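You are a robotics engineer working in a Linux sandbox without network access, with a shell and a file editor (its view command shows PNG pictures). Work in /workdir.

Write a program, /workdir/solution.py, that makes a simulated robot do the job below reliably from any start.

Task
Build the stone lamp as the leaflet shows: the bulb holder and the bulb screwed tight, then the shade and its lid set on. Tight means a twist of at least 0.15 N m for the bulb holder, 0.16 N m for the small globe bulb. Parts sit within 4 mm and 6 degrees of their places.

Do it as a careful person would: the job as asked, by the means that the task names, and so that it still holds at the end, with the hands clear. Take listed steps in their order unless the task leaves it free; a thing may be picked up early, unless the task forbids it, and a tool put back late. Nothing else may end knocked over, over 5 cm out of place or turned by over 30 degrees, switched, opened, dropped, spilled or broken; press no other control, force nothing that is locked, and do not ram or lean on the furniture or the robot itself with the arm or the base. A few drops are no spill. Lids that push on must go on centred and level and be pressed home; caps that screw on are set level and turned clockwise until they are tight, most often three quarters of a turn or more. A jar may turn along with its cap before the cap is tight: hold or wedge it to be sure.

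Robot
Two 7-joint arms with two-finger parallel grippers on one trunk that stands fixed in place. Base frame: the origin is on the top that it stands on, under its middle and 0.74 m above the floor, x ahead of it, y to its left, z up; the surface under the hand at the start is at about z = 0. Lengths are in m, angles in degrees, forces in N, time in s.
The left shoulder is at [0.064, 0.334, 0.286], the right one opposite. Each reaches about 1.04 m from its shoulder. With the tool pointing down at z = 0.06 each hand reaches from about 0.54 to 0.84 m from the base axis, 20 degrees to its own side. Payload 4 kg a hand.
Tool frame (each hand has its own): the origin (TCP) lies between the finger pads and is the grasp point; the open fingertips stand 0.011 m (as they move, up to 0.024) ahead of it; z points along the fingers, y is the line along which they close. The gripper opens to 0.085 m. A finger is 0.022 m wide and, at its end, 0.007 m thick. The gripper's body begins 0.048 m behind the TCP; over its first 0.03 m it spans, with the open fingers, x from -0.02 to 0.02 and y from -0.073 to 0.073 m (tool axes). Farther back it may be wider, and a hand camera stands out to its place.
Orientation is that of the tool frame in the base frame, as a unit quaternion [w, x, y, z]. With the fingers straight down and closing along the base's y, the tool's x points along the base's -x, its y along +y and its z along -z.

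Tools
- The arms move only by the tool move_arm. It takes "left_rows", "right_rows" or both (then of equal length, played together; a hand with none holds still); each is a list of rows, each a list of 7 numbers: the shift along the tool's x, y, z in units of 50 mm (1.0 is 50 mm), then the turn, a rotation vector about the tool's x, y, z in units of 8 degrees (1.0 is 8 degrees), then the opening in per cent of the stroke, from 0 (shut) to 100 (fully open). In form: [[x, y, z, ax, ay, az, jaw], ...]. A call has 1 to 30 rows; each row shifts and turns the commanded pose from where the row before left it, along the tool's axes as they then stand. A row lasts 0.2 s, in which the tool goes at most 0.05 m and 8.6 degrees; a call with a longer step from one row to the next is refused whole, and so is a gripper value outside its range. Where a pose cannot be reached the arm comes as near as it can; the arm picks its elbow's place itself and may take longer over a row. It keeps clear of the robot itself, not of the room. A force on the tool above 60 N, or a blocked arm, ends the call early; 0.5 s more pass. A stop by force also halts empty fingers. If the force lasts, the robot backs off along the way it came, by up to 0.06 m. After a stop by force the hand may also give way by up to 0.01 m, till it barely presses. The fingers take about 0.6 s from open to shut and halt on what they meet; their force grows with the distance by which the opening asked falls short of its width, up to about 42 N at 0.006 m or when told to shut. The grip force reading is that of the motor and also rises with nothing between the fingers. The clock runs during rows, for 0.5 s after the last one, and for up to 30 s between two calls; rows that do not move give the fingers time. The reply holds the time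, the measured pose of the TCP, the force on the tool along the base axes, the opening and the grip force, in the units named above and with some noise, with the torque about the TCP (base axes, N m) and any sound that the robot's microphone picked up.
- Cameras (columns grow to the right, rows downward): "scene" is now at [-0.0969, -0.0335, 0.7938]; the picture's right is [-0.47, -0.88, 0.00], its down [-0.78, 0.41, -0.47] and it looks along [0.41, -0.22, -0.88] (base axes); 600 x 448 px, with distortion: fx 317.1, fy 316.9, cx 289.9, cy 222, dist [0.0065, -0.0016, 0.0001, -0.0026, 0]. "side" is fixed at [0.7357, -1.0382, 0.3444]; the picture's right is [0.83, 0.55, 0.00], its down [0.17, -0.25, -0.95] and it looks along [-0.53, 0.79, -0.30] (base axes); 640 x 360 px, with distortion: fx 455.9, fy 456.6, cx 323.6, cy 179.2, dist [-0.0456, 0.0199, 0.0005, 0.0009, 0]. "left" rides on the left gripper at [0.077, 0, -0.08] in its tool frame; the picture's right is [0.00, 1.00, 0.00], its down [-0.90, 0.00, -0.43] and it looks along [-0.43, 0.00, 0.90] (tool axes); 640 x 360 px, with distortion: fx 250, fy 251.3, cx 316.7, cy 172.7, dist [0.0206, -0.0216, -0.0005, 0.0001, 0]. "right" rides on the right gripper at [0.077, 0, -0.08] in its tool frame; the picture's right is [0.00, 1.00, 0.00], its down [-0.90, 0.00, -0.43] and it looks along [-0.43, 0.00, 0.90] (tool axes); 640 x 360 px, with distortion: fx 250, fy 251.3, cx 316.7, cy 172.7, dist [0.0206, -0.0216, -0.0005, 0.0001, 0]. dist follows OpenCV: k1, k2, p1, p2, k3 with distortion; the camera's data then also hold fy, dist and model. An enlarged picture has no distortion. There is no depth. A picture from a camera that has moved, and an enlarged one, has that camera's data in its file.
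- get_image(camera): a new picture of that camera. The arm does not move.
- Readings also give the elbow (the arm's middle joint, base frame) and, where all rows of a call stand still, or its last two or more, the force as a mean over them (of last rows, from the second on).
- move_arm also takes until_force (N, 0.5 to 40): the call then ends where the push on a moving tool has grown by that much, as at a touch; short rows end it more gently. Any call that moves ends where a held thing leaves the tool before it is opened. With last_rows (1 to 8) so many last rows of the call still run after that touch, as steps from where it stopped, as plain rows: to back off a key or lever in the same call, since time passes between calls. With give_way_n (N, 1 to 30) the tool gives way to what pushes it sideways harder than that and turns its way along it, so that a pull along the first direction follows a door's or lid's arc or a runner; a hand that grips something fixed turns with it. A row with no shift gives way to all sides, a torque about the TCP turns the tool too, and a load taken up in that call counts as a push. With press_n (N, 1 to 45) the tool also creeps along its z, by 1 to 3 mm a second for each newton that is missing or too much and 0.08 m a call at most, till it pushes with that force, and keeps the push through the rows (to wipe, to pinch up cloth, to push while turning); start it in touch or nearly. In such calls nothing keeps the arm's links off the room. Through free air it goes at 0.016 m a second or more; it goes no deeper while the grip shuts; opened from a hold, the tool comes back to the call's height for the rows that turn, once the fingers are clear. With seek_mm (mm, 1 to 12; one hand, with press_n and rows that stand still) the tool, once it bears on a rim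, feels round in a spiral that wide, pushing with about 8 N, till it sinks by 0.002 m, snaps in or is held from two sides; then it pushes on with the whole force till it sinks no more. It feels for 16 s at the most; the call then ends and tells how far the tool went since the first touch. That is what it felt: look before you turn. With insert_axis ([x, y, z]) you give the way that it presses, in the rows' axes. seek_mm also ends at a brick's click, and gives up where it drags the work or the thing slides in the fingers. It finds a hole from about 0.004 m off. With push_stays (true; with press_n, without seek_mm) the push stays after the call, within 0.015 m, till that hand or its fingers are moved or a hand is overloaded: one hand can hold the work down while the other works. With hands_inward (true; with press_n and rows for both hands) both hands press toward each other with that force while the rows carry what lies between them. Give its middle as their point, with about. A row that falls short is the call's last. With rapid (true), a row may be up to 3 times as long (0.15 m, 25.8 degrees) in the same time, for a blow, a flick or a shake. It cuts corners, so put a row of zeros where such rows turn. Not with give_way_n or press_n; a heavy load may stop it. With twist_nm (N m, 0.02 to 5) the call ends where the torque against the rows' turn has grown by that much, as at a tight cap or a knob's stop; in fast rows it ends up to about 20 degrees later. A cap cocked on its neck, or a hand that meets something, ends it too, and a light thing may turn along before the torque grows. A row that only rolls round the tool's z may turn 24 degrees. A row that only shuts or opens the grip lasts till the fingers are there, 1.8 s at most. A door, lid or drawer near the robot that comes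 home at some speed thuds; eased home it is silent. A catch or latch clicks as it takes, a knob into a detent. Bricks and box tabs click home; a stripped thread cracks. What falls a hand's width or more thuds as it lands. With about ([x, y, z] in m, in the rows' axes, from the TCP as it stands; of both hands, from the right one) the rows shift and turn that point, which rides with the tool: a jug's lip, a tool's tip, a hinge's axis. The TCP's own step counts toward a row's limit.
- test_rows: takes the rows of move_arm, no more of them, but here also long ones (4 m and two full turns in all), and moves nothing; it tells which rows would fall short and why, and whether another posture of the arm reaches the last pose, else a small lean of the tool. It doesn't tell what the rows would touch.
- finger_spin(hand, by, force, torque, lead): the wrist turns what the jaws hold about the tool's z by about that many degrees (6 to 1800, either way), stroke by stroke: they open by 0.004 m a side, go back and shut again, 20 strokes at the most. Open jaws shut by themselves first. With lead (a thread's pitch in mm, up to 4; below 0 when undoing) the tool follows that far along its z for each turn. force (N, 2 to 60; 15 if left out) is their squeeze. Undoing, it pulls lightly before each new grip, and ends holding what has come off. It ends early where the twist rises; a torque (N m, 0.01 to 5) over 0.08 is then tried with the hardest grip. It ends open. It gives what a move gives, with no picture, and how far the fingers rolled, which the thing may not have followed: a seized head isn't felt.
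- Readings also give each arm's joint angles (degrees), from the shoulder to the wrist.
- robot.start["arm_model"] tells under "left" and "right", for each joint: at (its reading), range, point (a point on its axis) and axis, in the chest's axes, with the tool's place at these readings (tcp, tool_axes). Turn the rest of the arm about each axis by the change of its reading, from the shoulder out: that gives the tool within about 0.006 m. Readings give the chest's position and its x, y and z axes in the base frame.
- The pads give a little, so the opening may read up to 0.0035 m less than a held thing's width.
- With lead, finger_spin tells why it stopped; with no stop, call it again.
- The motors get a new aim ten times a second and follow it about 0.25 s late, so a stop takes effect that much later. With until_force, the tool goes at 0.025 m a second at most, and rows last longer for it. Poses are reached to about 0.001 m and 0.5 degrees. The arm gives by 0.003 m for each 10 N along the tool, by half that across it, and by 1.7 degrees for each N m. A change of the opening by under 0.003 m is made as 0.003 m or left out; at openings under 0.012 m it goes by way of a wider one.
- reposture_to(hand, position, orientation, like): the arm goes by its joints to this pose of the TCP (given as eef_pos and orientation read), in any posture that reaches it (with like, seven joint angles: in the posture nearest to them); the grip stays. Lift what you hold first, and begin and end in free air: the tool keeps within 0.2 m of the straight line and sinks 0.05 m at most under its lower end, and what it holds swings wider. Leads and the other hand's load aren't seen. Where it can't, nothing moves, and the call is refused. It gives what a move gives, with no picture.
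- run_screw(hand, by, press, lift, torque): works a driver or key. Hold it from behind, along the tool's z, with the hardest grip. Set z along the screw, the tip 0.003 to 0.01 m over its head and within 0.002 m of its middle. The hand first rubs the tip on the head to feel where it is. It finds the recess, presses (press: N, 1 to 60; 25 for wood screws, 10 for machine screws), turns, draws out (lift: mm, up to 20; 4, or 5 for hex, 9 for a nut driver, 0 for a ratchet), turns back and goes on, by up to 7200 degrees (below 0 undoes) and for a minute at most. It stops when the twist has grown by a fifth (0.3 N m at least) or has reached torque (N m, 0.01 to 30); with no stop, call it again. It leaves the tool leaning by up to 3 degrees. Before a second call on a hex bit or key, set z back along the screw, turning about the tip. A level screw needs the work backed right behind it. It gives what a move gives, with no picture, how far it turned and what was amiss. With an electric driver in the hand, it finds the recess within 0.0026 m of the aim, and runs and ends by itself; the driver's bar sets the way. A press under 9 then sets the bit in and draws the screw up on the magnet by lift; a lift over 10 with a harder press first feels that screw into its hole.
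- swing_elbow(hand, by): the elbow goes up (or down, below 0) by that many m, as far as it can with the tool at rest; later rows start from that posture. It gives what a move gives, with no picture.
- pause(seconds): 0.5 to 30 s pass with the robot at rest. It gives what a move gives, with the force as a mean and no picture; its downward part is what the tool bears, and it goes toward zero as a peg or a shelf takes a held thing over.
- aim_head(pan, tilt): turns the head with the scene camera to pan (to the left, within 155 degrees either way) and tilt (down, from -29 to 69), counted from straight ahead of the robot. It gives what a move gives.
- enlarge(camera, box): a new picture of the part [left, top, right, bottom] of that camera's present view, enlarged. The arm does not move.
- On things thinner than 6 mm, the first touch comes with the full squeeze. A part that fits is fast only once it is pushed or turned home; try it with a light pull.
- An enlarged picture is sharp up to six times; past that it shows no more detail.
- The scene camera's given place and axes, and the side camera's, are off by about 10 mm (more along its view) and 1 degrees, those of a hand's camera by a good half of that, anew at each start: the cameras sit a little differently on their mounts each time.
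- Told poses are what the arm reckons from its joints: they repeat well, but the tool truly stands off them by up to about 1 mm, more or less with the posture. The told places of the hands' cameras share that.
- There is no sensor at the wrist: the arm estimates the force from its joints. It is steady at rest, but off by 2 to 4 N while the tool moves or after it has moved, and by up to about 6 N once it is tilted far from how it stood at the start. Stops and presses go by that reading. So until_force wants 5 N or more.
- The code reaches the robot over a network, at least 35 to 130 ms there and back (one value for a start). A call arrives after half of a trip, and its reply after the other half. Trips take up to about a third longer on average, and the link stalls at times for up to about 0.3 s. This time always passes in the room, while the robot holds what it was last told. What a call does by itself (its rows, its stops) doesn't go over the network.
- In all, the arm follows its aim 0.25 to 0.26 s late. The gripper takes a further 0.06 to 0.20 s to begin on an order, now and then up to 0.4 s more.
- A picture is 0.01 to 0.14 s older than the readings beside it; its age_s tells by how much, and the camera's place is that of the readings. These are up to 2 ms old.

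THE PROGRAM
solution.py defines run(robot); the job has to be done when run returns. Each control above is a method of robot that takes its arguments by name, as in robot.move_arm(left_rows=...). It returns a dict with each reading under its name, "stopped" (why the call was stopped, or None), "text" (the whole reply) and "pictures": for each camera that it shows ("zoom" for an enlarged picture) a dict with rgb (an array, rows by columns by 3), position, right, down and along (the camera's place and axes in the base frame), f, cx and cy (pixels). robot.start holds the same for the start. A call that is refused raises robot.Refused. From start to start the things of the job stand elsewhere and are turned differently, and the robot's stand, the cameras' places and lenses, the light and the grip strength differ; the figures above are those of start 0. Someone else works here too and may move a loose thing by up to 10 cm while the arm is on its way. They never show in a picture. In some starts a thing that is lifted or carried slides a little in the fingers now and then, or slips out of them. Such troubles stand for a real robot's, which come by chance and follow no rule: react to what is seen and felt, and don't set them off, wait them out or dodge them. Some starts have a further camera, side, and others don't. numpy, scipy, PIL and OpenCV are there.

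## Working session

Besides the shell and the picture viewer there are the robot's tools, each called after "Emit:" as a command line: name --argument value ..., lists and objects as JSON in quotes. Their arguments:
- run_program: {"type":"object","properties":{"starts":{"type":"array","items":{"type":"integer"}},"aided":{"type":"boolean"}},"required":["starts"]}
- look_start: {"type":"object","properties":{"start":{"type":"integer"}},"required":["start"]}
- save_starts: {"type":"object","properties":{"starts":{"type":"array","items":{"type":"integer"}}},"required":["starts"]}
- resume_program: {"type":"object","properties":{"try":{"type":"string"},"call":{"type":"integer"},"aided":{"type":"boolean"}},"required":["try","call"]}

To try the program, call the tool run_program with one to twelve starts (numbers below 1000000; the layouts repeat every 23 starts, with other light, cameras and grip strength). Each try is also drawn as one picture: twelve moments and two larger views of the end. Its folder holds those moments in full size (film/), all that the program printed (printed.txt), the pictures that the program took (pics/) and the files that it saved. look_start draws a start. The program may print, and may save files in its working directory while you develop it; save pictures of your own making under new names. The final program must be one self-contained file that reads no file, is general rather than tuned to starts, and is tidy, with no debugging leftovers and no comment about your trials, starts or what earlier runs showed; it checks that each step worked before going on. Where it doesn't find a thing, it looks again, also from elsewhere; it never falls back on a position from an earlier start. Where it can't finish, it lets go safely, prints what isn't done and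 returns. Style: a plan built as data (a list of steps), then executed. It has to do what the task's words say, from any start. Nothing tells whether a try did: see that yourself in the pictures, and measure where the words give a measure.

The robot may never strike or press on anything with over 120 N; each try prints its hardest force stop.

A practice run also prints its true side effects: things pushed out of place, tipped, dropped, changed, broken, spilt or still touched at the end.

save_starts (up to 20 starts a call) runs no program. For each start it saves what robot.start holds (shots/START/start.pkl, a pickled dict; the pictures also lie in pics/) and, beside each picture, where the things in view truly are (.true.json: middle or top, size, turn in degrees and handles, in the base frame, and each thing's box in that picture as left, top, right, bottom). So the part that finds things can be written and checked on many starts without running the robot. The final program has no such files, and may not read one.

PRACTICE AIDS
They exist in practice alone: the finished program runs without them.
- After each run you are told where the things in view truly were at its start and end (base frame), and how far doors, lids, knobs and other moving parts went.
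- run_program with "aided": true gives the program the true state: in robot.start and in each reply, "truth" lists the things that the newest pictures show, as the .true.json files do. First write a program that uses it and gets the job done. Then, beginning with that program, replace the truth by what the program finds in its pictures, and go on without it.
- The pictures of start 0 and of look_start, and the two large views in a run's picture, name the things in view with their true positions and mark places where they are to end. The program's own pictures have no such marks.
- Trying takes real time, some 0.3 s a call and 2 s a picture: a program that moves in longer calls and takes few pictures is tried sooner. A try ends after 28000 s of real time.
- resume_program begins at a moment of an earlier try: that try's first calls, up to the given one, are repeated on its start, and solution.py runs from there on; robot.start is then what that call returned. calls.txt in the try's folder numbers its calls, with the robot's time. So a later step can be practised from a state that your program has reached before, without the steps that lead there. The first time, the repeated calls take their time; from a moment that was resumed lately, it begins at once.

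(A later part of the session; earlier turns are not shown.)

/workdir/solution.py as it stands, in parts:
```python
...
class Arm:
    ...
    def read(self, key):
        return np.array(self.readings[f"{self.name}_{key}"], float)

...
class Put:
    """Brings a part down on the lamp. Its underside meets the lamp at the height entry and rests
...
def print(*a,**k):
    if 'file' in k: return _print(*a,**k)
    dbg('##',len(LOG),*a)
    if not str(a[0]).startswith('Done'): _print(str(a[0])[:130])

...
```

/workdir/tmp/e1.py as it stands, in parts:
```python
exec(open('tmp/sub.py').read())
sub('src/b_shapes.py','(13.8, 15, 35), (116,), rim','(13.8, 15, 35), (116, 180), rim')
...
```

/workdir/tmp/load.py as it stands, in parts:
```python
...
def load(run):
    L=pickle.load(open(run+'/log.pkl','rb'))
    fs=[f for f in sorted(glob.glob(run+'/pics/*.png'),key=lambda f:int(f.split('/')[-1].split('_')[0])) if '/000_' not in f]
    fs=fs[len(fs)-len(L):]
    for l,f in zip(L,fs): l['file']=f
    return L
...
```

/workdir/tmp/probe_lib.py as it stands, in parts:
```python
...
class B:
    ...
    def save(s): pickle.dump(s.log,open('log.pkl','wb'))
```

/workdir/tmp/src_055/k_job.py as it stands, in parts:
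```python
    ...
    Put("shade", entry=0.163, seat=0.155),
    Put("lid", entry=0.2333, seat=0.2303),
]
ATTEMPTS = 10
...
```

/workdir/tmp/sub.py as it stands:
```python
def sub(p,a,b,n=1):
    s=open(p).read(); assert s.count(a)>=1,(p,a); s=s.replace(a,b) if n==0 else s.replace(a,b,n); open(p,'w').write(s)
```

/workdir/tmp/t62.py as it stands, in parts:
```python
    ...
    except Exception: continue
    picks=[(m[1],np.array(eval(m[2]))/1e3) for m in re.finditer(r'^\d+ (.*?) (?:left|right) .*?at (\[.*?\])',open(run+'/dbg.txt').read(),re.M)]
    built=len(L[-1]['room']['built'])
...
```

Emit:
resume_program --try "054_start105" --call 647 --aided true

```text
start 105: the program ran to its end; ended at 1235 s after 26 calls; force stops 0; side effects: none; picture: runs/059_start105/film.png
truly, at the start (base frame, m): green stone disc middle [0.255, 0.106, 0.019], turned 92.0 degrees; brass spacer middle [0.398, -0.284, 0.017], turned 7.0 degrees; red stone disc middle [0.17, 0.116, 0.016], turned 155.0 degrees; brass spacer middle [0.292, -0.395, 0.017], turned -80.0 degrees; blue stone disc middle [0.155, -0.01, 0.019], turned 72.0 degrees; brass spacer middle [0.393, -0.516, 0.017], turned -122.0 degrees; yellow stone disc middle [0.34, 0.029, 0.019], turned 120.0 degrees; brass spacer middle [0.403, -0.47, 0.017], turned -167.0 degrees; purple stone disc middle [0.138, -0.122, 0.014], turned 29.0 degrees; brass spacer middle [0.293, -0.314, 0.017], turned 127.0 degrees; white stone disc middle [0.25, -0.097, 0.019], turned 80.0 degrees; amber lamp shade middle [0.308, -0.631, 0.046], turned -115.0 degrees; brass shade lid middle [0.365, -0.368, 0.026], turned -77.0 degrees; bulb holder middle [0.208, -0.426, 0.03], turned 45.0 degrees; small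 globe bulb middle [0.393, -0.575, 0.026], turned -143.0 degrees; lamp leaflet middle [0.529, -0.029, 0.133], turned -89.0 degrees
truly, at the end (base frame, m): green stone disc middle [0.246, -0.212, 0.047], turned 91.0 degrees; red stone disc middle [0.247, -0.212, 0.069], turned -91.0 degrees; blue stone disc middle [0.247, -0.213, 0.091], turned 81.0 degrees; brass spacer middle [0.246, -0.213, 0.124], turned -130.0 degrees; yellow stone disc middle [0.246, -0.212, 0.113], turned 113.0 degrees; brass spacer middle [0.247, -0.212, 0.146], turned -161.0 degrees; purple stone disc middle [0.246, -0.212, 0.135], turned 122.0 degrees; brass spacer middle [0.247, -0.213, 0.102], turned 125.0 degrees; white stone disc middle [0.246, -0.213, 0.157], turned 44.0 degrees; amber lamp shade middle [0.245, -0.213, 0.205], turned -25.0 degrees; brass shade lid middle [0.245, -0.213, 0.256], turned -47.0 degrees; bulb holder middle [0.246, -0.212, 0.181], turned -3.0 degrees; small globe bulb middle [0.246, -0.212, 0.213], turned -91.0 degrees; lamp base middle [0.246, -0.212, 0.092], turned -91.0 degrees; grey project board middle [0.281, -0.249, 0.014], turned -90.0 degrees; lamp leaflet middle [0.529, -0.029, 0.133], turned -89.0 degrees
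8 N tw 0: z 282.90 F 9.0 T 0.09 [('shade', -26.0, [0.166, 0.245], 0), ('lid', -46.0, [0.241, 0.27], 1), ('bulb', -91.0, [0.184, 0.242], 0)] 
30 N tw 0: z 278.10 F 29.5 T 0.09 [('shade', -26.0, [0.166, 0.245], 1), ('lid', -46.0, [0.241, 0.27], 1), ('bulb', -91.0, [0.184, 0.242], 0)] 
30 N tw 0.9: z 278.10 F 31.8 T 0.18 [('shade', -26.0, [0.166, 0.247], 3), ('lid', -131.0, [0.241, 0.27], 0), ('bulb', -91.0, [0.184, 0.242], 0)] 
30 N tw -0.9: z 278.10 F 29.6 T -0.02 [('shade', -25.0, [0.166, 0.247], 3), ('lid', -46.0, [0.241, 0.27], 0), ('bulb', -90.0, [0.184, 0.242], 0)] 
8 N tw 0: z 293.70 F 7.6 T 0.15 [('shade', -24.0, [0.166, 0.244], 0), ('lid', -47.0, [0.242, 0.27], 0), ('bulb', -90.0, [0.184, 0.242], 0)] 
8 N tw 0: z 293.70 F 7.4 T 0.18 [('shade', -24.0, [0.166, 0.244], 0), ('lid', -47.0, [0.242, 0.27], 0), ('bulb', -90.0, [0.184, 0.242], 0)] 
45 N tw 0: z 293.40 F 45.4 T 0.26 [('shade', -25.0, [0.166, 0.244], 0), ('lid', -47.0, [0.241, 0.27], 0), ('bulb', -90.0, [0.184, 0.242], 0)] 
45 N tw 0: z 293.40 F 45.3 T 0.25 [('shade', -25.0, [0.166, 0.244], 0), ('lid', -47.0, [0.241, 0.27], 0), ('bulb', -91.0, [0.184, 0.242], 0)] 
8 N tw 0: z 293.70 F 7.8 T 0.18 [('shade', -25.0, [0.166, 0.244], 0), ('lid', -47.0, [0.241, 0.27], 1), ('bulb', -91.0, [0.184, 0.242], 0)] 
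8 N tw 0: z 293.70 F 7.7 T 0.18 [('shade', -25.0, [0.166, 0.244], 0), ('lid', -47.0, [0.241, 0.27], 1), ('bulb', -91.0, [0.184, 0.242], 0)] 
after [('shade', -25.0, [0.166, 0.244], 0), ('lid', -47.0, [0.242, 0.27], 0), ('bulb', -91.0, [0.184, 0.242], 0)]
```

```bash
cd /workdir
python - <<'E'
exec(open('tmp/sub.py').read())
sub('src/k_job.py','''    Put("lid", entry=0.2333, seat=0.2303),
''','''    Put("lid", entry=0.2333, seat=0.2303),  # its plug bears on the bulb, which keeps it a little above the rim
''')
E
tmp/build.sh && diff solution.py tmp/clean_055.py; cp solution.py tmp/clean_060.py; cp -r src tmp/src_060; awk 'length>120' solution.py; md5sum solution.py
```

```text
1638c1638
<     Put("lid", entry=0.2333, seat=0.2303),  # its plug bears on the bulb, which keeps it a little above the rim
---
>     Put("lid", entry=0.2333, seat=0.2303),
d78ff1cfad7bbc1be3cfb4261253c3cf  solution.py
```

Emit:
run_program --starts '[128,129,130,131,132,133,134,135,136,137,138,139]'

```text
start 128: the program ran to its end; ended at 1243 s after 682 calls; force stops 0; side effects: none; picture: runs/060_start128/film.png
truly, at the start (base frame, m): green stone disc middle [0.255, 0.106, 0.019], turned 92.0 degrees; brass spacer middle [0.398, -0.284, 0.017], turned 7.0 degrees; red stone disc middle [0.17, 0.116, 0.016], turned 155.0 degrees; brass spacer middle [0.292, -0.395, 0.017], turned -80.0 degrees; blue stone disc middle [0.155, -0.01, 0.019], turned 72.0 degrees; brass spacer middle [0.393, -0.516, 0.017], turned -122.0 degrees; yellow stone disc middle [0.34, 0.029, 0.019], turned 120.0 degrees; brass spacer middle [0.403, -0.47, 0.017], turned -167.0 degrees; purple stone disc middle [0.138, -0.122, 0.014], turned 29.0 degrees; brass spacer middle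 [0.293, -0.314, 0.017], turned 127.0 degrees; white stone disc middle [0.25, -0.097, 0.019], turned 80.0 degrees; amber lamp shade middle [0.308, -0.631, 0.046], turned -115.0 degrees; brass shade lid middle [0.365, -0.368, 0.026], turned -77.0 degrees; bulb holder middle [0.208, -0.426, 0.03], turned 45.0 degrees; small globe bulb middle [0.392, -0.575, 0.026], turned -143.0 degrees; lamp leaflet middle [0.529, -0.029, 0.133], turned -89.0 degrees
truly, at the end (base frame, m): green stone disc middle [0.244, -0.216, 0.047], turned 89.0 degrees; brass spacer middle [0.244, -0.216, 0.058], turned -14.0 degrees; red stone disc middle [0.244, -0.216, 0.069], turned -74.0 degrees; brass spacer middle [0.244, -0.216, 0.08], turned -73.0 degrees; blue stone disc middle [0.244, -0.216, 0.091], turned 81.0 degrees; brass spacer middle [0.244, -0.216, 0.124], turned -131.0 degrees; yellow stone disc middle [0.244, -0.216, 0.113], turned 127.0 degrees; brass spacer middle [0.244, -0.216, 0.146], turned -164.0 degrees; purple stone disc middle [0.244, -0.216, 0.135], turned 48.0 degrees; brass spacer middle [0.243, -0.216, 0.102], turned 122.0 degrees; white stone disc middle [0.244, -0.216, 0.157], turned 88.0 degrees; amber lamp shade middle [0.244, -0.217, 0.205], turned -9.0 degrees; brass shade lid middle [0.244, -0.216, 0.256], turned -32.0 degrees; bulb holder middle [0.244, -0.216, 0.181], turned -3.0 degrees; small globe bulb middle [0.244, -0.216, 0.213], turned -70.0 degrees
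Done: put the green stone on.
Trying again to put the spacer on: the jaws closed to 0 mm, which is not the spacer's width.
Done: put the spacer on.
Done: put the red stone on.
Done: put the spacer on.
Done: put the blue stone on.
Done: put the spacer on.
Done: put the yellow stone on.
Done: put the spacer on.
Done: put the purple stone on.
Trying again to put the spacer on: the spacer slipped out of the right hand.
Done: put the spacer on.
Trying again to put the white stone on: the left hand does not reach a pose it needs.
Done: put the white stone on.
Done: put the holder on.
Done: screw the holder tight.
Done: put the bulb on.
Done: screw the bulb tight.
Done: put the shade on.
Done: put the lid on.

start 129: the program ran to its end; ended at 1218 s after 698 calls; force stops 0; side effects: none; picture: runs/060_start129/film.png
truly, at the start (base frame, m): green stone disc middle [0.332, 0.26, 0.019], turned -75.0 degrees; brass spacer middle [0.424, -0.09, 0.005], turned 4.0 degrees; red stone disc middle [0.202, 0.427, 0.014], turned 180.0 degrees; brass spacer middle [0.4, 0.015, 0.017], turned -38.0 degrees; blue stone disc middle [0.181, 0.204, 0.019], turned 102.0 degrees; brass spacer middle [0.272, -0.308, 0.017], turned 168.0 degrees; yellow stone disc middle [0.354, 0.363, 0.019], turned -97.0 degrees; brass spacer middle [0.349, 0.018, 0.017], turned 117.0 degrees; purple stone disc middle [0.365, 0.171, 0.019], turned -100.0 degrees; brass spacer middle [0.317, -0.35, 0.005], turned -99.0 degrees; white stone disc middle [0.349, 0.434, 0.007], turned 12.0 degrees; amber lamp shade middle [0.305, -0.242, 0.051], turned 24.0 degrees; brass shade lid middle [0.23, -0.024, 0.026], turned -88.0 degrees; bulb holder middle [0.202, -0.17, 0.03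], turned -90.0 degrees; small globe bulb middle [0.372, -0.331, 0.013], turned -148.0 degrees; lamp leaflet middle [0.527, 0.27, 0.133], turned -90.0 degrees
truly, at the end (base frame, m): green stone disc middle [0.245, 0.086, 0.047], turned -65.0 degrees; brass spacer middle [0.245, 0.085, 0.058], turned 41.0 degrees; red stone disc middle [0.245, 0.086, 0.069], turned -136.0 degrees; brass spacer middle [0.245, 0.086, 0.102], turned -37.0 degrees; blue stone disc middle [0.245, 0.086, 0.091], turned 72.0 degrees; brass spacer middle [0.245, 0.085, 0.146], turned 140.0 degrees; yellow stone disc middle [0.245, 0.086, 0.113], turned -112.0 degrees; brass spacer middle [0.245, 0.086, 0.08], turned 115.0 degrees; purple stone disc middle [0.245, 0.086, 0.135], turned -114.0 degrees; brass spacer middle [0.245, 0.085, 0.124], turned -68.0 degrees; white stone disc middle [0.245, 0.086, 0.157], turned 9.0 degrees; amber lamp shade middle [0.246, 0.086, 0.205], turned 24.0 degrees; brass shade lid middle [0.245, 0.086, 0.256], turned -74.0 degrees; bulb holder middle [0.245, 0.086, 0.181], turned 156.0 degrees; small globe bulb middle [0.245, 0.086, 0.213], turned -89.0 degrees; lamp leaflet middle [0.527, 0.27, 0.133], turned -90.0 degrees
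truly, parts that move: iron heat dial turns from 0 (shut) to 270 (open) degrees: 0 at the start, 0 to 0 on the way, 0 at the end
Done: put the green stone on.
Done: put the spacer on.
Done: put the red stone on.
Done: put the spacer on.
Done: put the blue stone on.
Done: put the spacer on.
Done: put the yellow stone on.
Done: put the spacer on.
Done: put the purple stone on.
Done: put the spacer on.
Done: put the white stone on.
Done: put the holder on.
Done: screw the holder tight.
Done: put the bulb on.
Done: screw the bulb tight.
Done: put the shade on.
Done: put the lid on.

start 130: the program ran to its end; ended at 1382 s after 824 calls; force stops 0; side effects: none; picture: runs/060_start130/film.png
truly, at the start (base frame, m): green stone disc middle [0.358, 0.28, 0.019], turned 141.0 degrees; brass spacer middle [0.301, -0.158, 0.017], turned 43.0 degrees; red stone disc middle [0.304, 0.39, 0.019], turned 83.0 degrees; brass spacer middle [0.348, -0.175, 0.017], turned -133.0 degrees; blue stone disc middle [0.229, 0.239, 0.019], turned -16.0 degrees; brass spacer middle [0.424, -0.221, 0.005], turned 60.0 degrees; yellow stone disc middle [0.387, 0.381, 0.019], turned -14.0 degrees; brass spacer middle [0.395, -0.154, 0.017], turned 177.0 degrees; purple stone disc middle [0.369, 0.194, 0.019], turned -57.0 degrees; brass spacer middle [0.425, -0.336, 0.005], turned -89.0 degrees; white stone disc middle [0.22, 0.376, 0.019], turned -50.0 degrees; amber lamp shade middle [0.246, -0.341, 0.045], turned -77.0 degrees; brass shade lid middle [0.252, -0.026, 0.026], turned -81.0 degrees; bulb holder middle [0.214, -0.132, 0.03], turned -162.0 degrees; small globe bulb middle [0.396, -0.01, 0.025], turned -151.0 degrees; lamp leaflet middle [0.527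, 0.27, 0.133], turned -90.0 degrees
truly, at the end (base frame, m): green stone disc middle [0.247, 0.085, 0.047], turned 150.0 degrees; brass spacer middle [0.247, 0.085, 0.102], turned 36.0 degrees; red stone disc middle [0.248, 0.085, 0.069], turned 88.0 degrees; brass spacer middle [0.247, 0.085, 0.146], turned -150.0 degrees; blue stone disc middle [0.248, 0.085, 0.091], turned -46.0 degrees; brass spacer middle [0.247, 0.085, 0.08], turned 93.0 degrees; yellow stone disc middle [0.247, 0.085, 0.113], turned 30.0 degrees; brass spacer middle [0.247, 0.085, 0.124], turned 157.0 degrees; purple stone disc middle [0.247, 0.085, 0.135], turned 17.0 degrees; brass spacer middle [0.247, 0.085, 0.058], turned -18.0 degrees; white stone disc middle [0.247, 0.085, 0.157], turned -99.0 degrees; amber lamp shade middle [0.247, 0.086, 0.205], turned 58.0 degrees; brass shade lid middle [0.246, 0.086, 0.256], turned -66.0 degrees; bulb holder middle [0.247, 0.085, 0.181], turned 83.0 degrees; small globe bulb middle [0.247, 0.085, 0.213], turned 5.0 degrees; lamp leaflet middle [0.527, 0.27, 0.133], turned -90.0 degrees
Done: put the green stone on.
Done: put the spacer on.
Done: put the red stone on.
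Done: put the spacer on.
Done: put the blue stone on.
Trying again to put the spacer on: the spacer slipped out of the left hand.
Done: put the spacer on.
Done: put the yellow stone on.
Done: put the spacer on.
Done: put the purple stone on.
Done: put the spacer on.
Done: put the white stone on.
Done: put the holder on.
Done: screw the holder tight.
Done: put the bulb on.
Done: screw the bulb tight.
Done: put the shade on.
Done: put the lid on.

start 131: the program ran to its end; ended at 1365 s after 705 calls; force stops 0; side effects: none; picture: runs/060_start131/film.png
truly, at the start (base frame, m): green stone disc middle [0.155, 0.01, 0.019], turned -81.0 degrees; brass spacer middle [0.282, -0.419, 0.017], turned 5.0 degrees; red stone disc middle [0.172, 0.095, 0.019], turned -135.0 degrees; brass spacer middle [0.322, -0.407, 0.017], turned 49.0 degrees; blue stone disc middle [0.181, -0.095, 0.019], turned -84.0 degrees; brass spacer middle [0.371, -0.305, 0.017], turned -116.0 degrees; yellow stone disc middle [0.375, 0.054, 0.019], turned 152.0 degrees; brass spacer middle [0.418, -0.384, 0.011], turned -89.0 degrees; purple stone disc middle [0.274, 0.108, 0.019], turned 5.0 degrees; brass spacer middle [0.284, -0.548, 0.017], turned 40.0 degrees; white stone disc middle [0.267, 0.019, 0.019], turned 179.0 degrees; amber lamp shade middle [0.369, -0.481, 0.051], turned 101.0 degrees; brass shade lid middle [0.221, -0.652, 0.014], turned 145.0 degrees; bulb holder middle [0.189, -0.391, 0.03], turned 19.0 degrees; small globe bulb middle [0.269, -0.346, 0.026], turned 19.0 degrees; lamp leaflet middle [0.532, -0.012, 0.133], turned -90.0 degrees
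truly, at the end (base frame, m): green stone disc middle [0.245, -0.214, 0.047], turned -68.0 degrees; brass spacer middle [0.245, -0.214, 0.146], turned 0.0 degrees; red stone disc middle [0.244, -0.214, 0.069], turned -139.0 degrees; brass spacer middle [0.244, -0.214, 0.102], turned 30.0 degrees; blue stone disc middle [0.245, -0.214, 0.091], turned -44.0 degrees; brass spacer middle [0.245, -0.213, 0.08], turned -130.0 degrees; yellow stone disc middle [0.244, -0.213, 0.113], turned -32.0 degrees; brass spacer middle [0.244, -0.214, 0.124], turned 5.0 degrees; purple stone disc middle [0.244, -0.214, 0.135], turned 1.0 degrees; brass spacer middle [0.245, -0.214, 0.058], turned 112.0 degrees; white stone disc middle [0.244, -0.214, 0.157], turned 157.0 degrees; amber lamp shade middle [0.245, -0.214, 0.205], turned 175.0 degrees; brass shade lid middle [0.244, -0.214, 0.256], turned -124.0 degrees; bulb holder middle [0.245, -0.214, 0.181], turned -111.0 degrees; small globe bulb middle [0.245, -0.214, 0.213], turned -50.0 degrees
Done: put the green stone on.
Done: put the spacer on.
Done: put the red stone on.
Done: put the spacer on.
Done: put the blue stone on.
Done: put the spacer on.
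Done: put the yellow stone on.
Done: put the spacer on.
Trying again to put the purple stone on: the purple stone slipped out of the right hand.
Done: put the purple stone on.
Done: put the spacer on.
Done: put the white stone on.
Done: put the holder on.
Done: screw the holder tight.
Done: put the bulb on.
Done: screw the bulb tight.
Done: put the shade on.
Done: put the lid on.

start 132: the program ran to its end; ended at 1247 s after 698 calls; force stops 0; side effects: none; picture: runs/060_start132/film.png
truly, at the start (base frame, m): green stone disc middle [0.322, 0.213, 0.019], turned -58.0 degrees; brass spacer middle [0.406, 0.023, 0.017], turned 142.0 degrees; red stone disc middle [0.256, 0.416, 0.016], turned -57.0 degrees; brass spacer middle [0.42, -0.252, 0.01], turned 86.0 degrees; blue stone disc middle [0.21, 0.207, 0.019], turned 10.0 degrees; brass spacer middle [0.422, -0.054, 0.005], turned -31.0 degrees; yellow stone disc middle [0.341, 0.402, 0.019], turned -155.0 degrees; brass spacer middle [0.278, -0.173, 0.017], turned -140.0 degrees; purple stone disc middle [0.361, 0.116, 0.019], turned 14.0 degrees; brass spacer middle [0.285, -0.011, 0.017], turned 94.0 degrees; white stone disc middle [0.218, 0.334, 0.019], turned -12.0 degrees; amber lamp shade middle [0.401, -0.134, 0.051], turned -76.0 degrees; brass shade lid middle [0.368, -0.347, 0.014], turned -110.0 degrees; bulb holder middle [0.184, -0.152, 0.03], turned -163.0 degrees; small globe bulb middle [0.218, -0.064, 0.026], turned -176.0 degrees; lamp leaflet middle [0.531, 0.27, 0.133], turned -91.0 degrees
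truly, at the end (base frame, m): green stone disc middle [0.246, 0.085, 0.047], turned -46.0 degrees; brass spacer middle [0.246, 0.085, 0.08], turned 105.0 degrees; red stone disc middle [0.247, 0.085, 0.069], turned -155.0 degrees; blue stone disc middle [0.246, 0.085, 0.091], turned -14.0 degrees; brass spacer middle [0.246, 0.086, 0.124], turned -57.0 degrees; yellow stone disc middle [0.246, 0.085, 0.113], turned -150.0 degrees; brass spacer middle [0.246, 0.085, 0.102], turned -149.0 degrees; purple stone disc middle [0.246, 0.085, 0.135], turned 33.0 degrees; brass spacer middle [0.246, 0.085, 0.146], turned 84.0 degrees; white stone disc middle [0.246, 0.085, 0.157], turned -53.0 degrees; amber lamp shade middle [0.245, 0.084, 0.205], turned -31.0 degrees; brass shade lid middle [0.245, 0.085, 0.256], turned -34.0 degrees; bulb holder middle [0.246, 0.085, 0.181], turned 79.0 degrees; small globe bulb middle [0.246, 0.085, 0.213], turned 2.0 degrees; lamp leaflet middle [0.531, 0.27, 0.133], turned -91.0 degrees
Trying again to put the green stone on: the jaws closed to 0 mm, which is not the green stone's width.
Done: put the green stone on.
Done: put the spacer on.
Done: put the red stone on.
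Done: put the spacer on.
Done: put the blue stone on.
Done: put the spacer on.
Done: put the yellow stone on.
Trying again to put the spacer on: the spacer was hemmed in and had to be slid out first.
Done: put the spacer on.
Done: put the purple stone on.
Done: put the spacer on.
Done: put the white stone on.
Done: put the holder on.
Done: screw the holder tight.
Done: put the bulb on.
Done: screw the bulb tight.
Done: put the shade on.
Done: put the lid on.

start 133: the program ran to its end; ended at 1262 s after 673 calls; force stops 0; side effects: none; picture: runs/060_start133/film.png
truly, at the start (base frame, m): green stone disc middle [0.44, -0.015, 0.019], turned -90.0 degrees; brass spacer middle [0.354, -0.443, 0.017], turned 12.0 degrees; red stone disc middle [0.304, 0.069, 0.019], turned -9.0 degrees; brass spacer middle [0.418, -0.544, 0.017], turned -1.0 degrees; blue stone disc middle [0.482, -0.19, 0.019], turned 149.0 degrees; brass spacer middle [0.406, -0.319, 0.017], turned -80.0 degrees; yellow stone disc middle [0.392, 0.055, 0.019], turned 19.0 degrees; brass spacer middle [0.399, -0.426, 0.017], turned 125.0 degrees; purple stone disc middle [0.43, -0.1, 0.019], turned 110.0 degrees; brass spacer middle [0.334, -0.654, 0.005], turned -28.0 degrees; white stone disc middle [0.474, 0.092, 0.019], turned -71.0 degrees; amber lamp shade middle [0.476, -0.634, 0.046], turned -25.0 degrees; brass shade lid middle [0.338, -0.352, 0.026], turned 154.0 degrees; bulb holder middle [0.287, -0.45, 0.03], turned 60.0 degrees; small globe bulb middle [0.493, -0.512, 0.025], turned 38.0 degrees; lamp leaflet middle [0.634, -0.01, 0.133], turned -90.0 degrees
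truly, at the end (base frame, m): green stone disc middle [0.346, -0.215, 0.047], turned -92.0 degrees; brass spacer middle [0.346, -0.215, 0.146], turned 48.0 degrees; red stone disc middle [0.346, -0.215, 0.069], turned -71.0 degrees; brass spacer middle [0.346, -0.214, 0.08], turned 55.0 degrees; blue stone disc middle [0.346, -0.214, 0.091], turned 127.0 degrees; brass spacer middle [0.347, -0.215, 0.102], turned -60.0 degrees; yellow stone disc middle [0.347, -0.215, 0.113], turned -32.0 degrees; brass spacer middle [0.346, -0.215, 0.124], turned 164.0 degrees; purple stone disc middle [0.346, -0.215, 0.135], turned 74.0 degrees; brass spacer middle [0.346, -0.214, 0.058], turned 30.0 degrees; white stone disc middle [0.346, -0.214, 0.157], turned -124.0 degrees; amber lamp shade middle [0.346, -0.215, 0.205], turned 48.0 degrees; brass shade lid middle [0.347, -0.214, 0.256], turned -162.0 degrees; bulb holder middle [0.346, -0.215, 0.181], turned -35.0 degrees; small globe bulb middle [0.346, -0.215, 0.213], turned 89.0 degrees
Done: put the green stone on.
Done: put the spacer on.
Done: put the red stone on.
Done: put the spacer on.
Done: put the blue stone on.
Done: put the spacer on.
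Done: put the yellow stone on.
Done: put the spacer on.
Done: put the purple stone on.
Done: put the spacer on.
Done: put the white stone on.
Done: put the holder on.
Done: screw the holder tight.
Done: put the bulb on.
Done: screw the bulb tight.
Done: put the shade on.
Done: put the lid on.

start 134: the program ran to its end; ended at 1455 s after 822 calls; force stops 0; side effects: none; picture: runs/060_start134/film.png
truly, at the start (base frame, m): green stone disc middle [0.299, 0.381, 0.019], turned -73.0 degrees; brass spacer middle [0.344, 0.049, 0.017], turned 11.0 degrees; red stone disc middle [0.142, 0.424, 0.016], turned 82.0 degrees; brass spacer middle [0.342, -0.25, 0.005], turned -136.0 degrees; blue stone disc middle [0.352, 0.194, 0.019], turned -175.0 degrees; brass spacer middle [0.288, -0.154, 0.017], turned 15.0 degrees; yellow stone disc middle [0.365, 0.54, 0.007], turned -103.0 degrees; brass spacer middle [0.345, -0.188, 0.017], turned 22.0 degrees; purple stone disc middle [0.33, 0.3, 0.019], turned 110.0 degrees; brass spacer middle [0.385, -0.119, 0.017], turned -147.0 degrees; white stone disc middle [0.197, 0.349, 0.019], turned 93.0 degrees; amber lamp shade middle [0.427, -0.206, 0.045], turned -61.0 degrees; brass shade lid middle [0.277, -0.246, 0.014], turned -2.0 degrees; bulb holder middle [0.183, -0.062, 0.03], turned 135.0 degrees; small globe bulb middle [0.265, 0.024, 0.025], turned 66.0 degrees; lamp leaflet middle [0.53, 0.394, 0.133], turned -90.0 degrees
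truly, at the end (base frame, m): green stone disc middle [0.247, 0.185, 0.047], turned -74.0 degrees; brass spacer middle [0.247, 0.184, 0.058], turned -9.0 degrees; red stone disc middle [0.246, 0.184, 0.069], turned 76.0 degrees; brass spacer middle [0.247, 0.184, 0.124], turned -119.0 degrees; blue stone disc middle [0.246, 0.184, 0.091], turned -169.0 degrees; brass spacer middle [0.246, 0.184, 0.102], turned 30.0 degrees; yellow stone disc middle [0.247, 0.184, 0.113], turned 171.0 degrees; brass spacer middle [0.247, 0.184, 0.146], turned 39.0 degrees; purple stone disc middle [0.247, 0.184, 0.135], turned 98.0 degrees; brass spacer middle [0.247, 0.184, 0.08], turned -49.0 degrees; white stone disc middle [0.247, 0.184, 0.157], turned 64.0 degrees; amber lamp shade middle [0.248, 0.184, 0.205], turned 15.0 degrees; brass shade lid middle [0.248, 0.185, 0.256], turned 13.0 degrees; bulb holder middle [0.247, 0.184, 0.181], turned 45.0 degrees; small globe bulb middle [0.247, 0.184, 0.213], turned 69.0 degrees; lamp leaflet middle [0.53, 0.394, 0.133], turned -90.0 degrees
truly, parts that move: iron heat dial turns from 0 (shut) to 270 (open) degrees: 0 at the start, 0 to 0 on the way, 0 at the end
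Done: put the green stone on.
Done: put the spacer on.
Done: put the red stone on.
Done: put the spacer on.
Done: put the blue stone on.
Done: put the spacer on.
Done: put the yellow stone on.
Done: put the spacer on.
Done: put the purple stone on.
Done: put the spacer on.
Done: put the white stone on.
Done: put the holder on.
Done: screw the holder tight.
Done: put the bulb on.
Done: screw the bulb tight.
Done: put the shade on.
Done: put the lid on.

start 135: the program ran to its end; ended at 1199 s after 664 calls; force stops 0; side effects: none; picture: runs/060_start135/film.png
truly, at the start (base frame, m): green stone disc middle [0.478, -0.074, 0.019], turned 157.0 degrees; brass spacer middle [0.487, -0.514, 0.017], turned -26.0 degrees; red stone disc middle [0.279, 0.108, 0.019], turned -159.0 degrees; brass spacer middle [0.421, -0.33, 0.017], turned 167.0 degrees; blue stone disc middle [0.285, 0.022, 0.019], turned -86.0 degrees; brass spacer middle [0.32, -0.631, 0.005], turned -50.0 degrees; yellow stone disc middle [0.438, 0.126, 0.013], turned 129.0 degrees; brass spacer middle [0.373, -0.644, 0.005], turned -167.0 degrees; purple stone disc middle [0.237, -0.131, 0.014], turned 145.0 degrees; brass spacer middle [0.379, -0.426, 0.017], turned -40.0 degrees; white stone disc middle [0.491, -0.209, 0.019], turned 136.0 degrees; amber lamp shade middle [0.461, -0.641, 0.045], turned 72.0 degrees; brass shade lid middle [0.404, -0.494, 0.026], turned -176.0 degrees; bulb holder middle [0.289, -0.414, 0.03], turned -147.0 degrees; small globe bulb middle [0.374, -0.381, 0.026], turned -99.0 degrees; lamp leaflet middle [0.627, -0.03, 0.133], turned -90.0 degrees
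truly, at the end (base frame, m): green stone disc middle [0.345, -0.214, 0.047], turned 154.0 degrees; brass spacer middle [0.346, -0.215, 0.058], turned -14.0 degrees; red stone disc middle [0.345, -0.214, 0.069], turned 137.0 degrees; brass spacer middle [0.346, -0.214, 0.102], turned -167.0 degrees; blue stone disc middle [0.346, -0.214, 0.091], turned -136.0 degrees; brass spacer middle [0.346, -0.214, 0.146], turned 17.0 degrees; yellow stone disc middle [0.346, -0.214, 0.113], turned 2.0 degrees; brass spacer middle [0.345, -0.214, 0.08], turned -128.0 degrees; purple stone disc middle [0.345, -0.215, 0.135], turned -176.0 degrees; brass spacer middle [0.346, -0.215, 0.124], turned 1.0 degrees; white stone disc middle [0.345, -0.215, 0.157], turned 99.0 degrees; amber lamp shade middle [0.345, -0.215, 0.205], turned 147.0 degrees; brass shade lid middle [0.346, -0.215, 0.256], turned -117.0 degrees; bulb holder middle [0.346, -0.214, 0.181], turned 132.0 degrees; small globe bulb middle [0.346, -0.214, 0.213], turned 106.0 degrees
Done: put the green stone on.
Done: put the spacer on.
Done: put the red stone on.
Done: put the spacer on.
Done: put the blue stone on.
Done: put the spacer on.
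Done: put the yellow stone on.
Done: put the spacer on.
Done: put the purple stone on.
Done: put the spacer on.
Done: put the white stone on.
Done: put the holder on.
Done: screw the holder tight.
Done: put the bulb on.
Done: screw the bulb tight.
Done: put the shade on.
Done: put the lid on.

start 136: the program ran to its end; ended at 1268 s after 692 calls; force stops 0; side effects: none; picture: runs/060_start136/film.png
truly, at the start (base frame, m): green stone disc middle [0.44, -0.015, 0.019], turned -90.0 degrees; brass spacer middle [0.413, -0.412, 0.017], turned -159.0 degrees; red stone disc middle [0.264, 0.096, 0.019], turned -136.0 degrees; brass spacer middle [0.403, -0.339, 0.017], turned 165.0 degrees; blue stone disc middle [0.396, 0.116, 0.017], turned 82.0 degrees; brass spacer middle [0.49, -0.253, 0.017], turned 24.0 degrees; yellow stone disc middle [0.47, 0.103, 0.019], turned 24.0 degrees; brass spacer middle [0.519, -0.52, 0.011], turned -73.0 degrees; purple stone disc middle [0.48, -0.106, 0.019], turned -116.0 degrees; brass spacer middle [0.322, -0.335, 0.017], turned -26.0 degrees; white stone disc middle [0.237, -0.036, 0.013], turned -31.0 degrees; amber lamp shade middle [0.523, -0.598, 0.046], turned 95.0 degrees; brass shade lid middle [0.33, -0.645, 0.014], turned -106.0 degrees; bulb holder middle [0.309, -0.448, 0.03], turned 113.0 degrees; small globe bulb middle [0.421, -0.652, 0.013], turned -24.0 degrees; lamp leaflet middle [0.622, -0.019, 0.133], turned -90.0 degrees
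truly, at the end (base frame, m): green stone disc middle [0.348, -0.214, 0.047], turned -90.0 degrees; brass spacer middle [0.347, -0.213, 0.08], turned 167.0 degrees; red stone disc middle [0.348, -0.213, 0.069], turned 162.0 degrees; brass spacer middle [0.347, -0.213, 0.102], turned 174.0 degrees; blue stone disc middle [0.347, -0.213, 0.091], turned -58.0 degrees; brass spacer middle [0.348, -0.214, 0.058], turned 22.0 degrees; yellow stone disc middle [0.347, -0.213, 0.113], turned -27.0 degrees; brass spacer middle [0.347, -0.213, 0.146], turned -120.0 degrees; purple stone disc middle [0.347, -0.213, 0.135], turned -108.0 degrees; brass spacer middle [0.347, -0.214, 0.124], turned -32.0 degrees; white stone disc middle [0.348, -0.214, 0.157], turned -127.0 degrees; amber lamp shade middle [0.348, -0.214, 0.205], turned 157.0 degrees; brass shade lid middle [0.348, -0.214, 0.256], turned -31.0 degrees; bulb holder middle [0.347, -0.214, 0.181], turned 54.0 degrees; small globe bulb middle [0.347, -0.214, 0.213], turned 108.0 degrees
Done: put the green stone on.
Done: put the spacer on.
Done: put the red stone on.
Done: put the spacer on.
Done: put the blue stone on.
Done: put the spacer on.
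Done: put the yellow stone on.
Done: put the spacer on.
Done: put the purple stone on.
Done: put the spacer on.
Done: put the white stone on.
Done: put the holder on.
Done: screw the holder tight.
Done: put the bulb on.
Done: screw the bulb tight.
Done: put the shade on.
Done: put the lid on.

start 137: the program ran to its end; ended at 1617 s after 993 calls; force stops 0; side effects: none; picture: runs/060_start137/film.png
truly, at the start (base frame, m): green stone disc middle [0.36, 0.362, 0.019], turned -64.0 degrees; brass spacer middle [0.453, -0.011, 0.017], turned 100.0 degrees; red stone disc middle [0.357, 0.493, 0.019], turned -105.0 degrees; brass spacer middle [0.523, 0.013, 0.005], turned -54.0 degrees; blue stone disc middle [0.269, 0.368, 0.019], turned 29.0 degrees; brass spacer middle [0.368, -0.228, 0.005], turned -115.0 degrees; yellow stone disc middle [0.249, 0.51, 0.016], turned 109.0 degrees; brass spacer middle [0.472, 0.093, 0.017], turned 54.0 degrees; purple stone disc middle [0.448, 0.305, 0.019], turned 156.0 degrees; brass spacer middle [0.536, 0.132, 0.005], turned 102.0 degrees; white stone disc middle [0.458, 0.459, 0.019], turned 59.0 degrees; amber lamp shade middle [0.44, -0.232, 0.046], turned -55.0 degrees; brass shade lid middle [0.387, 0.007, 0.026], turned 55.0 degrees; bulb holder middle [0.284, 0.035, 0.03], turned 8.0 degrees; small globe bulb middle [0.486, -0.114, 0.026], turned -166.0 degrees; lamp leaflet middle [0.627, 0.37, 0.133], turned -90.0 degrees
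truly, at the end (base frame, m): green stone disc middle [0.349, 0.191, 0.047], turned -70.0 degrees; brass spacer middle [0.348, 0.191, 0.146], turned 112.0 degrees; red stone disc middle [0.348, 0.191, 0.069], turned -168.0 degrees; brass spacer middle [0.349, 0.191, 0.102], turned 8.0 degrees; blue stone disc middle [0.348, 0.191, 0.091], turned -13.0 degrees; brass spacer middle [0.348, 0.191, 0.124], turned -98.0 degrees; yellow stone disc middle [0.348, 0.192, 0.113], turned 8.0 degrees; brass spacer middle [0.348, 0.191, 0.058], turned 62.0 degrees; purple stone disc middle [0.348, 0.191, 0.135], turned 112.0 degrees; brass spacer middle [0.348, 0.191, 0.08], turned 120.0 degrees; white stone disc middle [0.348, 0.191, 0.157], turned 13.0 degrees; amber lamp shade middle [0.348, 0.191, 0.205], turned 93.0 degrees; brass shade lid middle [0.349, 0.191, 0.256], turned 69.0 degrees; bulb holder middle [0.348, 0.191, 0.181], turned -102.0 degrees; small globe bulb middle [0.348, 0.191, 0.213], turned -20.0 degrees
Done: put the green stone on.
Done: put the spacer on.
Done: put the red stone on.
Trying again to put the spacer on: the spacer was hemmed in and had to be slid out first.
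Done: put the spacer on.
Trying again to put the blue stone on: the blue stone slipped out of the right hand.
Done: put the blue stone on.
Done: put the spacer on.
Done: put the yellow stone on.
Trying again to put the spacer on: the spacer was hemmed in and had to be slid out first.
Done: put the spacer on.
Done: put the purple stone on.
Done: put the spacer on.
Done: put the white stone on.
Done: put the holder on.
Done: screw the holder tight.
Done: put the bulb on.
Done: screw the bulb tight.
Done: put the shade on.
Done: put the lid on.

start 138: the program ran to its end; ended at 1283 s after 716 calls; force stops 0; side effects: none; picture: runs/060_start138/film.png
truly, at the start (base frame, m): green stone disc middle [0.409, -0.009, 0.019], turned 180.0 degrees; brass spacer middle [0.458, -0.504, 0.017], turned -87.0 degrees; red stone disc middle [0.304, 0.035, 0.019], turned -161.0 degrees; brass spacer middle [0.417, -0.529, 0.017], turned 83.0 degrees; blue stone disc middle [0.28, -0.363, 0.019], turned -167.0 degrees; brass spacer middle [0.501, -0.466, 0.017], turned -122.0 degrees; yellow stone disc middle [0.322, 0.14, 0.007], turned -10.0 degrees; brass spacer middle [0.398, -0.421, 0.017], turned 120.0 degrees; purple stone disc middle [0.475, -0.084, 0.019], turned -130.0 degrees; brass spacer middle [0.357, -0.632, 0.005], turned 119.0 degrees; white stone disc middle [0.239, -0.046, 0.014], turned 131.0 degrees; amber lamp shade middle [0.375, -0.344, 0.051], turned 177.0 degrees; brass shade lid middle [0.503, -0.595, 0.026], turned -30.0 degrees; bulb holder middle [0.302, -0.454, 0.03], turned 170.0 degrees; small globe bulb middle [0.431, -0.6, 0.025], turned -3.0 degrees; lamp leaflet middle [0.627, -0.03, 0.133], turned -90.0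 degrees
truly, at the end (base frame, m): green stone disc middle [0.348, -0.213, 0.047], turned 177.0 degrees; brass spacer middle [0.348, -0.214, 0.146], turned -59.0 degrees; red stone disc middle [0.347, -0.213, 0.069], turned 145.0 degrees; brass spacer middle [0.347, -0.214, 0.124], turned 127.0 degrees; blue stone disc middle [0.347, -0.213, 0.091], turned -164.0 degrees; brass spacer middle [0.348, -0.214, 0.102], turned -91.0 degrees; yellow stone disc middle [0.348, -0.213, 0.113], turned -38.0 degrees; brass spacer middle [0.347, -0.213, 0.08], turned 139.0 degrees; purple stone disc middle [0.348, -0.214, 0.135], turned -175.0 degrees; brass spacer middle [0.348, -0.213, 0.058], turned 143.0 degrees; white stone disc middle [0.348, -0.214, 0.157], turned 41.0 degrees; amber lamp shade middle [0.348, -0.214, 0.205], turned -152.0 degrees; brass shade lid middle [0.347, -0.214, 0.256], turned 30.0 degrees; bulb holder middle [0.348, -0.214, 0.181], turned 101.0 degrees; small globe bulb middle [0.348, -0.214, 0.213], turned 130.0 degrees
Done: put the green stone on.
Done: put the spacer on.
Done: put the red stone on.
Done: put the spacer on.
Done: put the blue stone on.
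Done: put the spacer on.
Done: put the yellow stone on.
Done: put the spacer on.
Done: put the purple stone on.
Done: put the spacer on.
Done: put the white stone on.
Done: put the holder on.
Done: screw the holder tight.
Done: put the bulb on.
Done: screw the bulb tight.
Done: put the shade on.
Done: put the lid on.

start 139: the program ran to its end; ended at 1479 s after 877 calls; force stops 0; side effects: none; picture: runs/060_start139/film.png
truly, at the start (base frame, m): green stone disc middle [0.34, 0.485, 0.019], turned -90.0 degrees; brass spacer middle [0.354, 0.044, 0.017], turned 75.0 degrees; red stone disc middle [0.373, 0.605, 0.019], turned -52.0 degrees; brass spacer middle [0.31, 0.192, 0.017], turned 123.0 degrees; blue stone disc middle [0.164, 0.415, 0.019], turned -150.0 degrees; brass spacer middle [0.375, 0.19, 0.017], turned 139.0 degrees; yellow stone disc middle [0.164, 0.493, 0.019], turned -177.0 degrees; brass spacer middle [0.36, -0.168, 0.005], turned 47.0 degrees; purple stone disc middle [0.367, 0.397, 0.019], turned 100.0 degrees; brass spacer middle [0.257, 0.185, 0.017], turned 128.0 degrees; white stone disc middle [0.264, 0.478, 0.019], turned 119.0 degrees; amber lamp shade middle [0.39, 0.118, 0.051], turned -11.0 degrees; brass shade lid middle [0.426, -0.099, 0.021], turned -77.0 degrees; bulb holder middle [0.192, 0.005, 0.03], turned -45.0 degrees; small globe bulb middle [0.253, 0.098, 0.025], turned 36.0 degrees; lamp leaflet middle [0.532, 0.46, 0.133], turned -90.0 degrees
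truly, at the end (base frame, m): green stone disc middle [0.245, 0.285, 0.047], turned -49.0 degrees; brass spacer middle [0.246, 0.286, 0.146], turned -154.0 degrees; red stone disc middle [0.246, 0.285, 0.069], turned -149.0 degrees; brass spacer middle [0.246, 0.285, 0.102], turned 37.0 degrees; blue stone disc middle [0.246, 0.285, 0.091], turned 172.0 degrees; brass spacer middle [0.246, 0.286, 0.08], turned -104.0 degrees; yellow stone disc middle [0.246, 0.286, 0.113], turned 175.0 degrees; purple stone disc middle [0.245, 0.286, 0.135], turned 103.0 degrees; brass spacer middle [0.246, 0.285, 0.124], turned -106.0 degrees; white stone disc middle [0.245, 0.286, 0.157], turned 136.0 degrees; amber lamp shade middle [0.246, 0.285, 0.205], turned 20.0 degrees; brass shade lid middle [0.246, 0.285, 0.256], turned -47.0 degrees; bulb holder middle [0.246, 0.286, 0.181], turned 95.0 degrees; small globe bulb middle [0.246, 0.286, 0.213], turned -30.0 degrees
truly, parts that move: iron heat dial turns from 0 (shut) to 270 (open) degrees: 0 at the start, 0 to 0 on the way, 0 at the end
Done: put the green stone on.
Done: put the spacer on.
Done: put the red stone on.
Done: put the spacer on.
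Trying again to put the blue stone on: the right hand does not get where it should.
Done: put the blue stone on.
Done: put the spacer on.
Done: put the yellow stone on.
Done: put the spacer on.
Done: put the purple stone on.
Trying again to put the spacer on: the jaws closed to 0 mm, which is not the spacer's width.
Done: put the spacer on.
Done: put the white stone on.
Done: put the holder on.
Done: screw the holder tight.
Done: put the bulb on.
Done: screw the bulb tight.
Done: put the shade on.
Done: put the lid on.
```

```bash
cd /workdir && python - <<'E'
from PIL import Image, ImageDraw
import glob,json,numpy as np
W=Image.new('RGB',(4*380,2*215))
for r,(s,xy) in enumerate(((132,(0.246,0.085)),(139,(0.246,0.286)))):
    c=[]
    for f in sorted(glob.glob(f'runs/060_start{s}/pics/*_zoom.json')):
        j=json.load(open(f)); d=np.array([*xy,0.058])-j['position']; z=d@j['along']
        if z<=0: continue
        u=j['f']*(d@j['right'])/z+j['cx']-320; v=j['f']*(d@j['down'])/z+j['cy']-180
        if abs(u)<25 and abs(v)<25 and j['f']/z>4000: c.append(f)
    print(s,c)
    for k,f in enumerate(c[-4:]):
        im=Image.open(f[:-4]+'png').convert('RGB'); im.thumbnail((380,215)); W.paste(im,(k*380,r*215)); ImageDraw.Draw(W).text((k*380,r*215),f'{s} {f.split("/")[-1][:3]}',fill=(255,0,0))
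W.save('tmp/a.png')
E
cat runs/060_start*/printed.txt | grep -v ^Done | sed 's/.*: //' | sed -E 's/(green|red|blue|yellow|purple|white) stone|spacer/X/; s/left|right/H/' | sort | uniq -c; cmp solution.py runs/060_start139/solution.py && echo "solution.py is the file that ran"
```

```text
132 ['runs/060_start132/pics/177_zoom.json', 'runs/060_start132/pics/207_zoom.json']
139 ['runs/060_start139/pics/013_zoom.json', 'runs/060_start139/pics/049_zoom.json', 'runs/060_start139/pics/062_zoom.json']
      1 the H hand does not get where it should.
      1 the H hand does not reach a pose it needs.
      4 the X slipped out of the H hand.
      3 the X was hemmed in and had to be slid out first.
      3 the jaws closed to 0 mm, which is not the X's width.
solution.py is the file that ran
```

View /workdir/tmp/a.png

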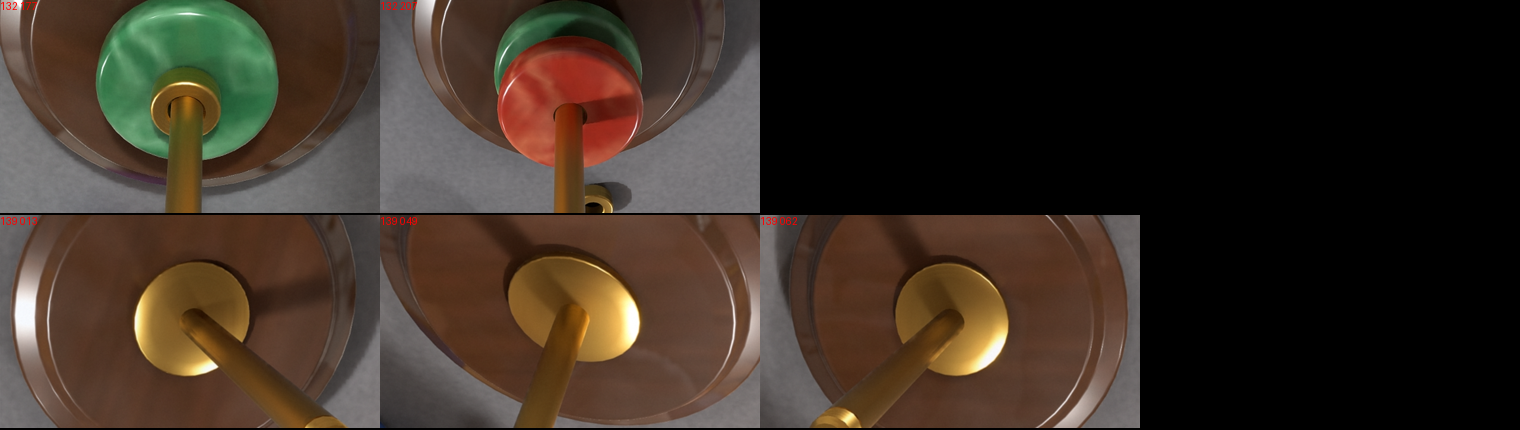

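```bash
cd /workdir && python - <<'E'
from PIL import Image, ImageDraw
import glob,json,numpy as np
c=[]
for f in sorted(glob.glob('runs/060_start139/pics/*_zoom.json')):
    j=json.load(open(f)); d=np.array([0.246,0.286,0.058])-j['position']; z=d@j['along']
    if z<=0: continue
    u=j['f']*(d@j['right'])/z+j['cx']-320; v=j['f']*(d@j['down'])/z+j['cy']-180
    if abs(u)<90 and abs(v)<90 and j['f']/z>2500 and int(f.split('/')[-1][:3])>110: c.append(f)
print(c)
W=Image.new('RGB',(4*380,2*215))
for k,f in enumerate(c[:8]):
    im=Image.open(f[:-4]+'png').convert('RGB'); im.thumbnail((380,215)); p=((k%4)*380,(k//4)*215); W.paste(im,p); ImageDraw.Draw(W).text(p,f.split("/")[-1][:3],fill=(255,0,0))
W.save('tmp/a.png')
E
```

```text
['runs/060_start139/pics/118_zoom.json', 'runs/060_start139/pics/129_zoom.json', 'runs/060_start139/pics/150_zoom.json', 'runs/060_start139/pics/161_zoom.json', 'runs/060_start139/pics/191_zoom.json', 'runs/060_start139/pics/282_zoom.json', 'runs/060_start139/pics/334_zoom.json', 'runs/060_start139/pics/386_zoom.json', 'runs/060_start139/pics/445_zoom.json', 'runs/060_start139/pics/472_zoom.json']
```

View /workdir/tmp/a.png

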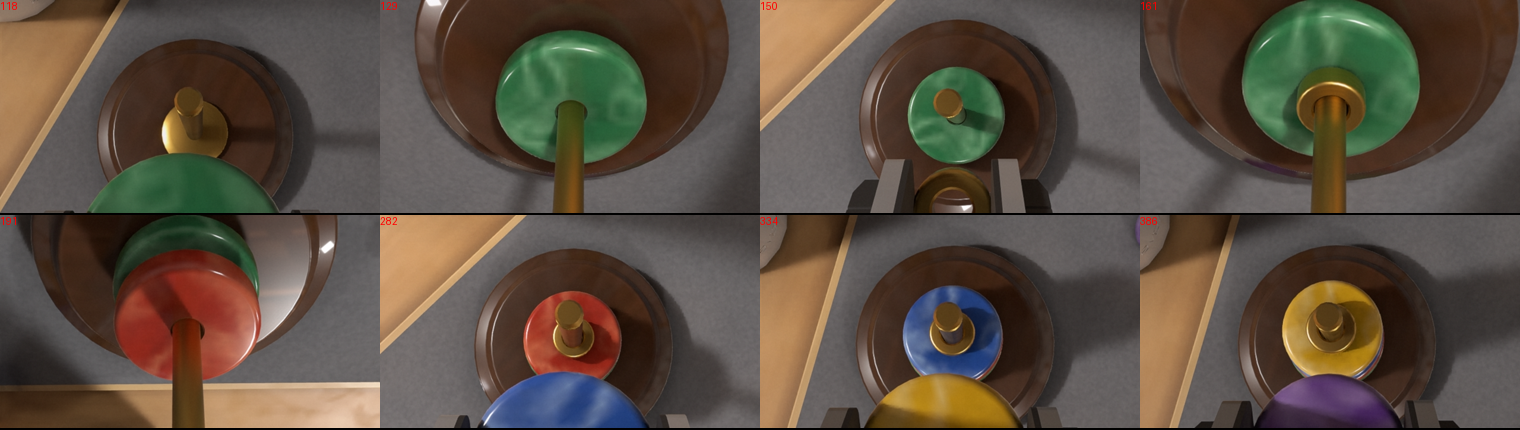

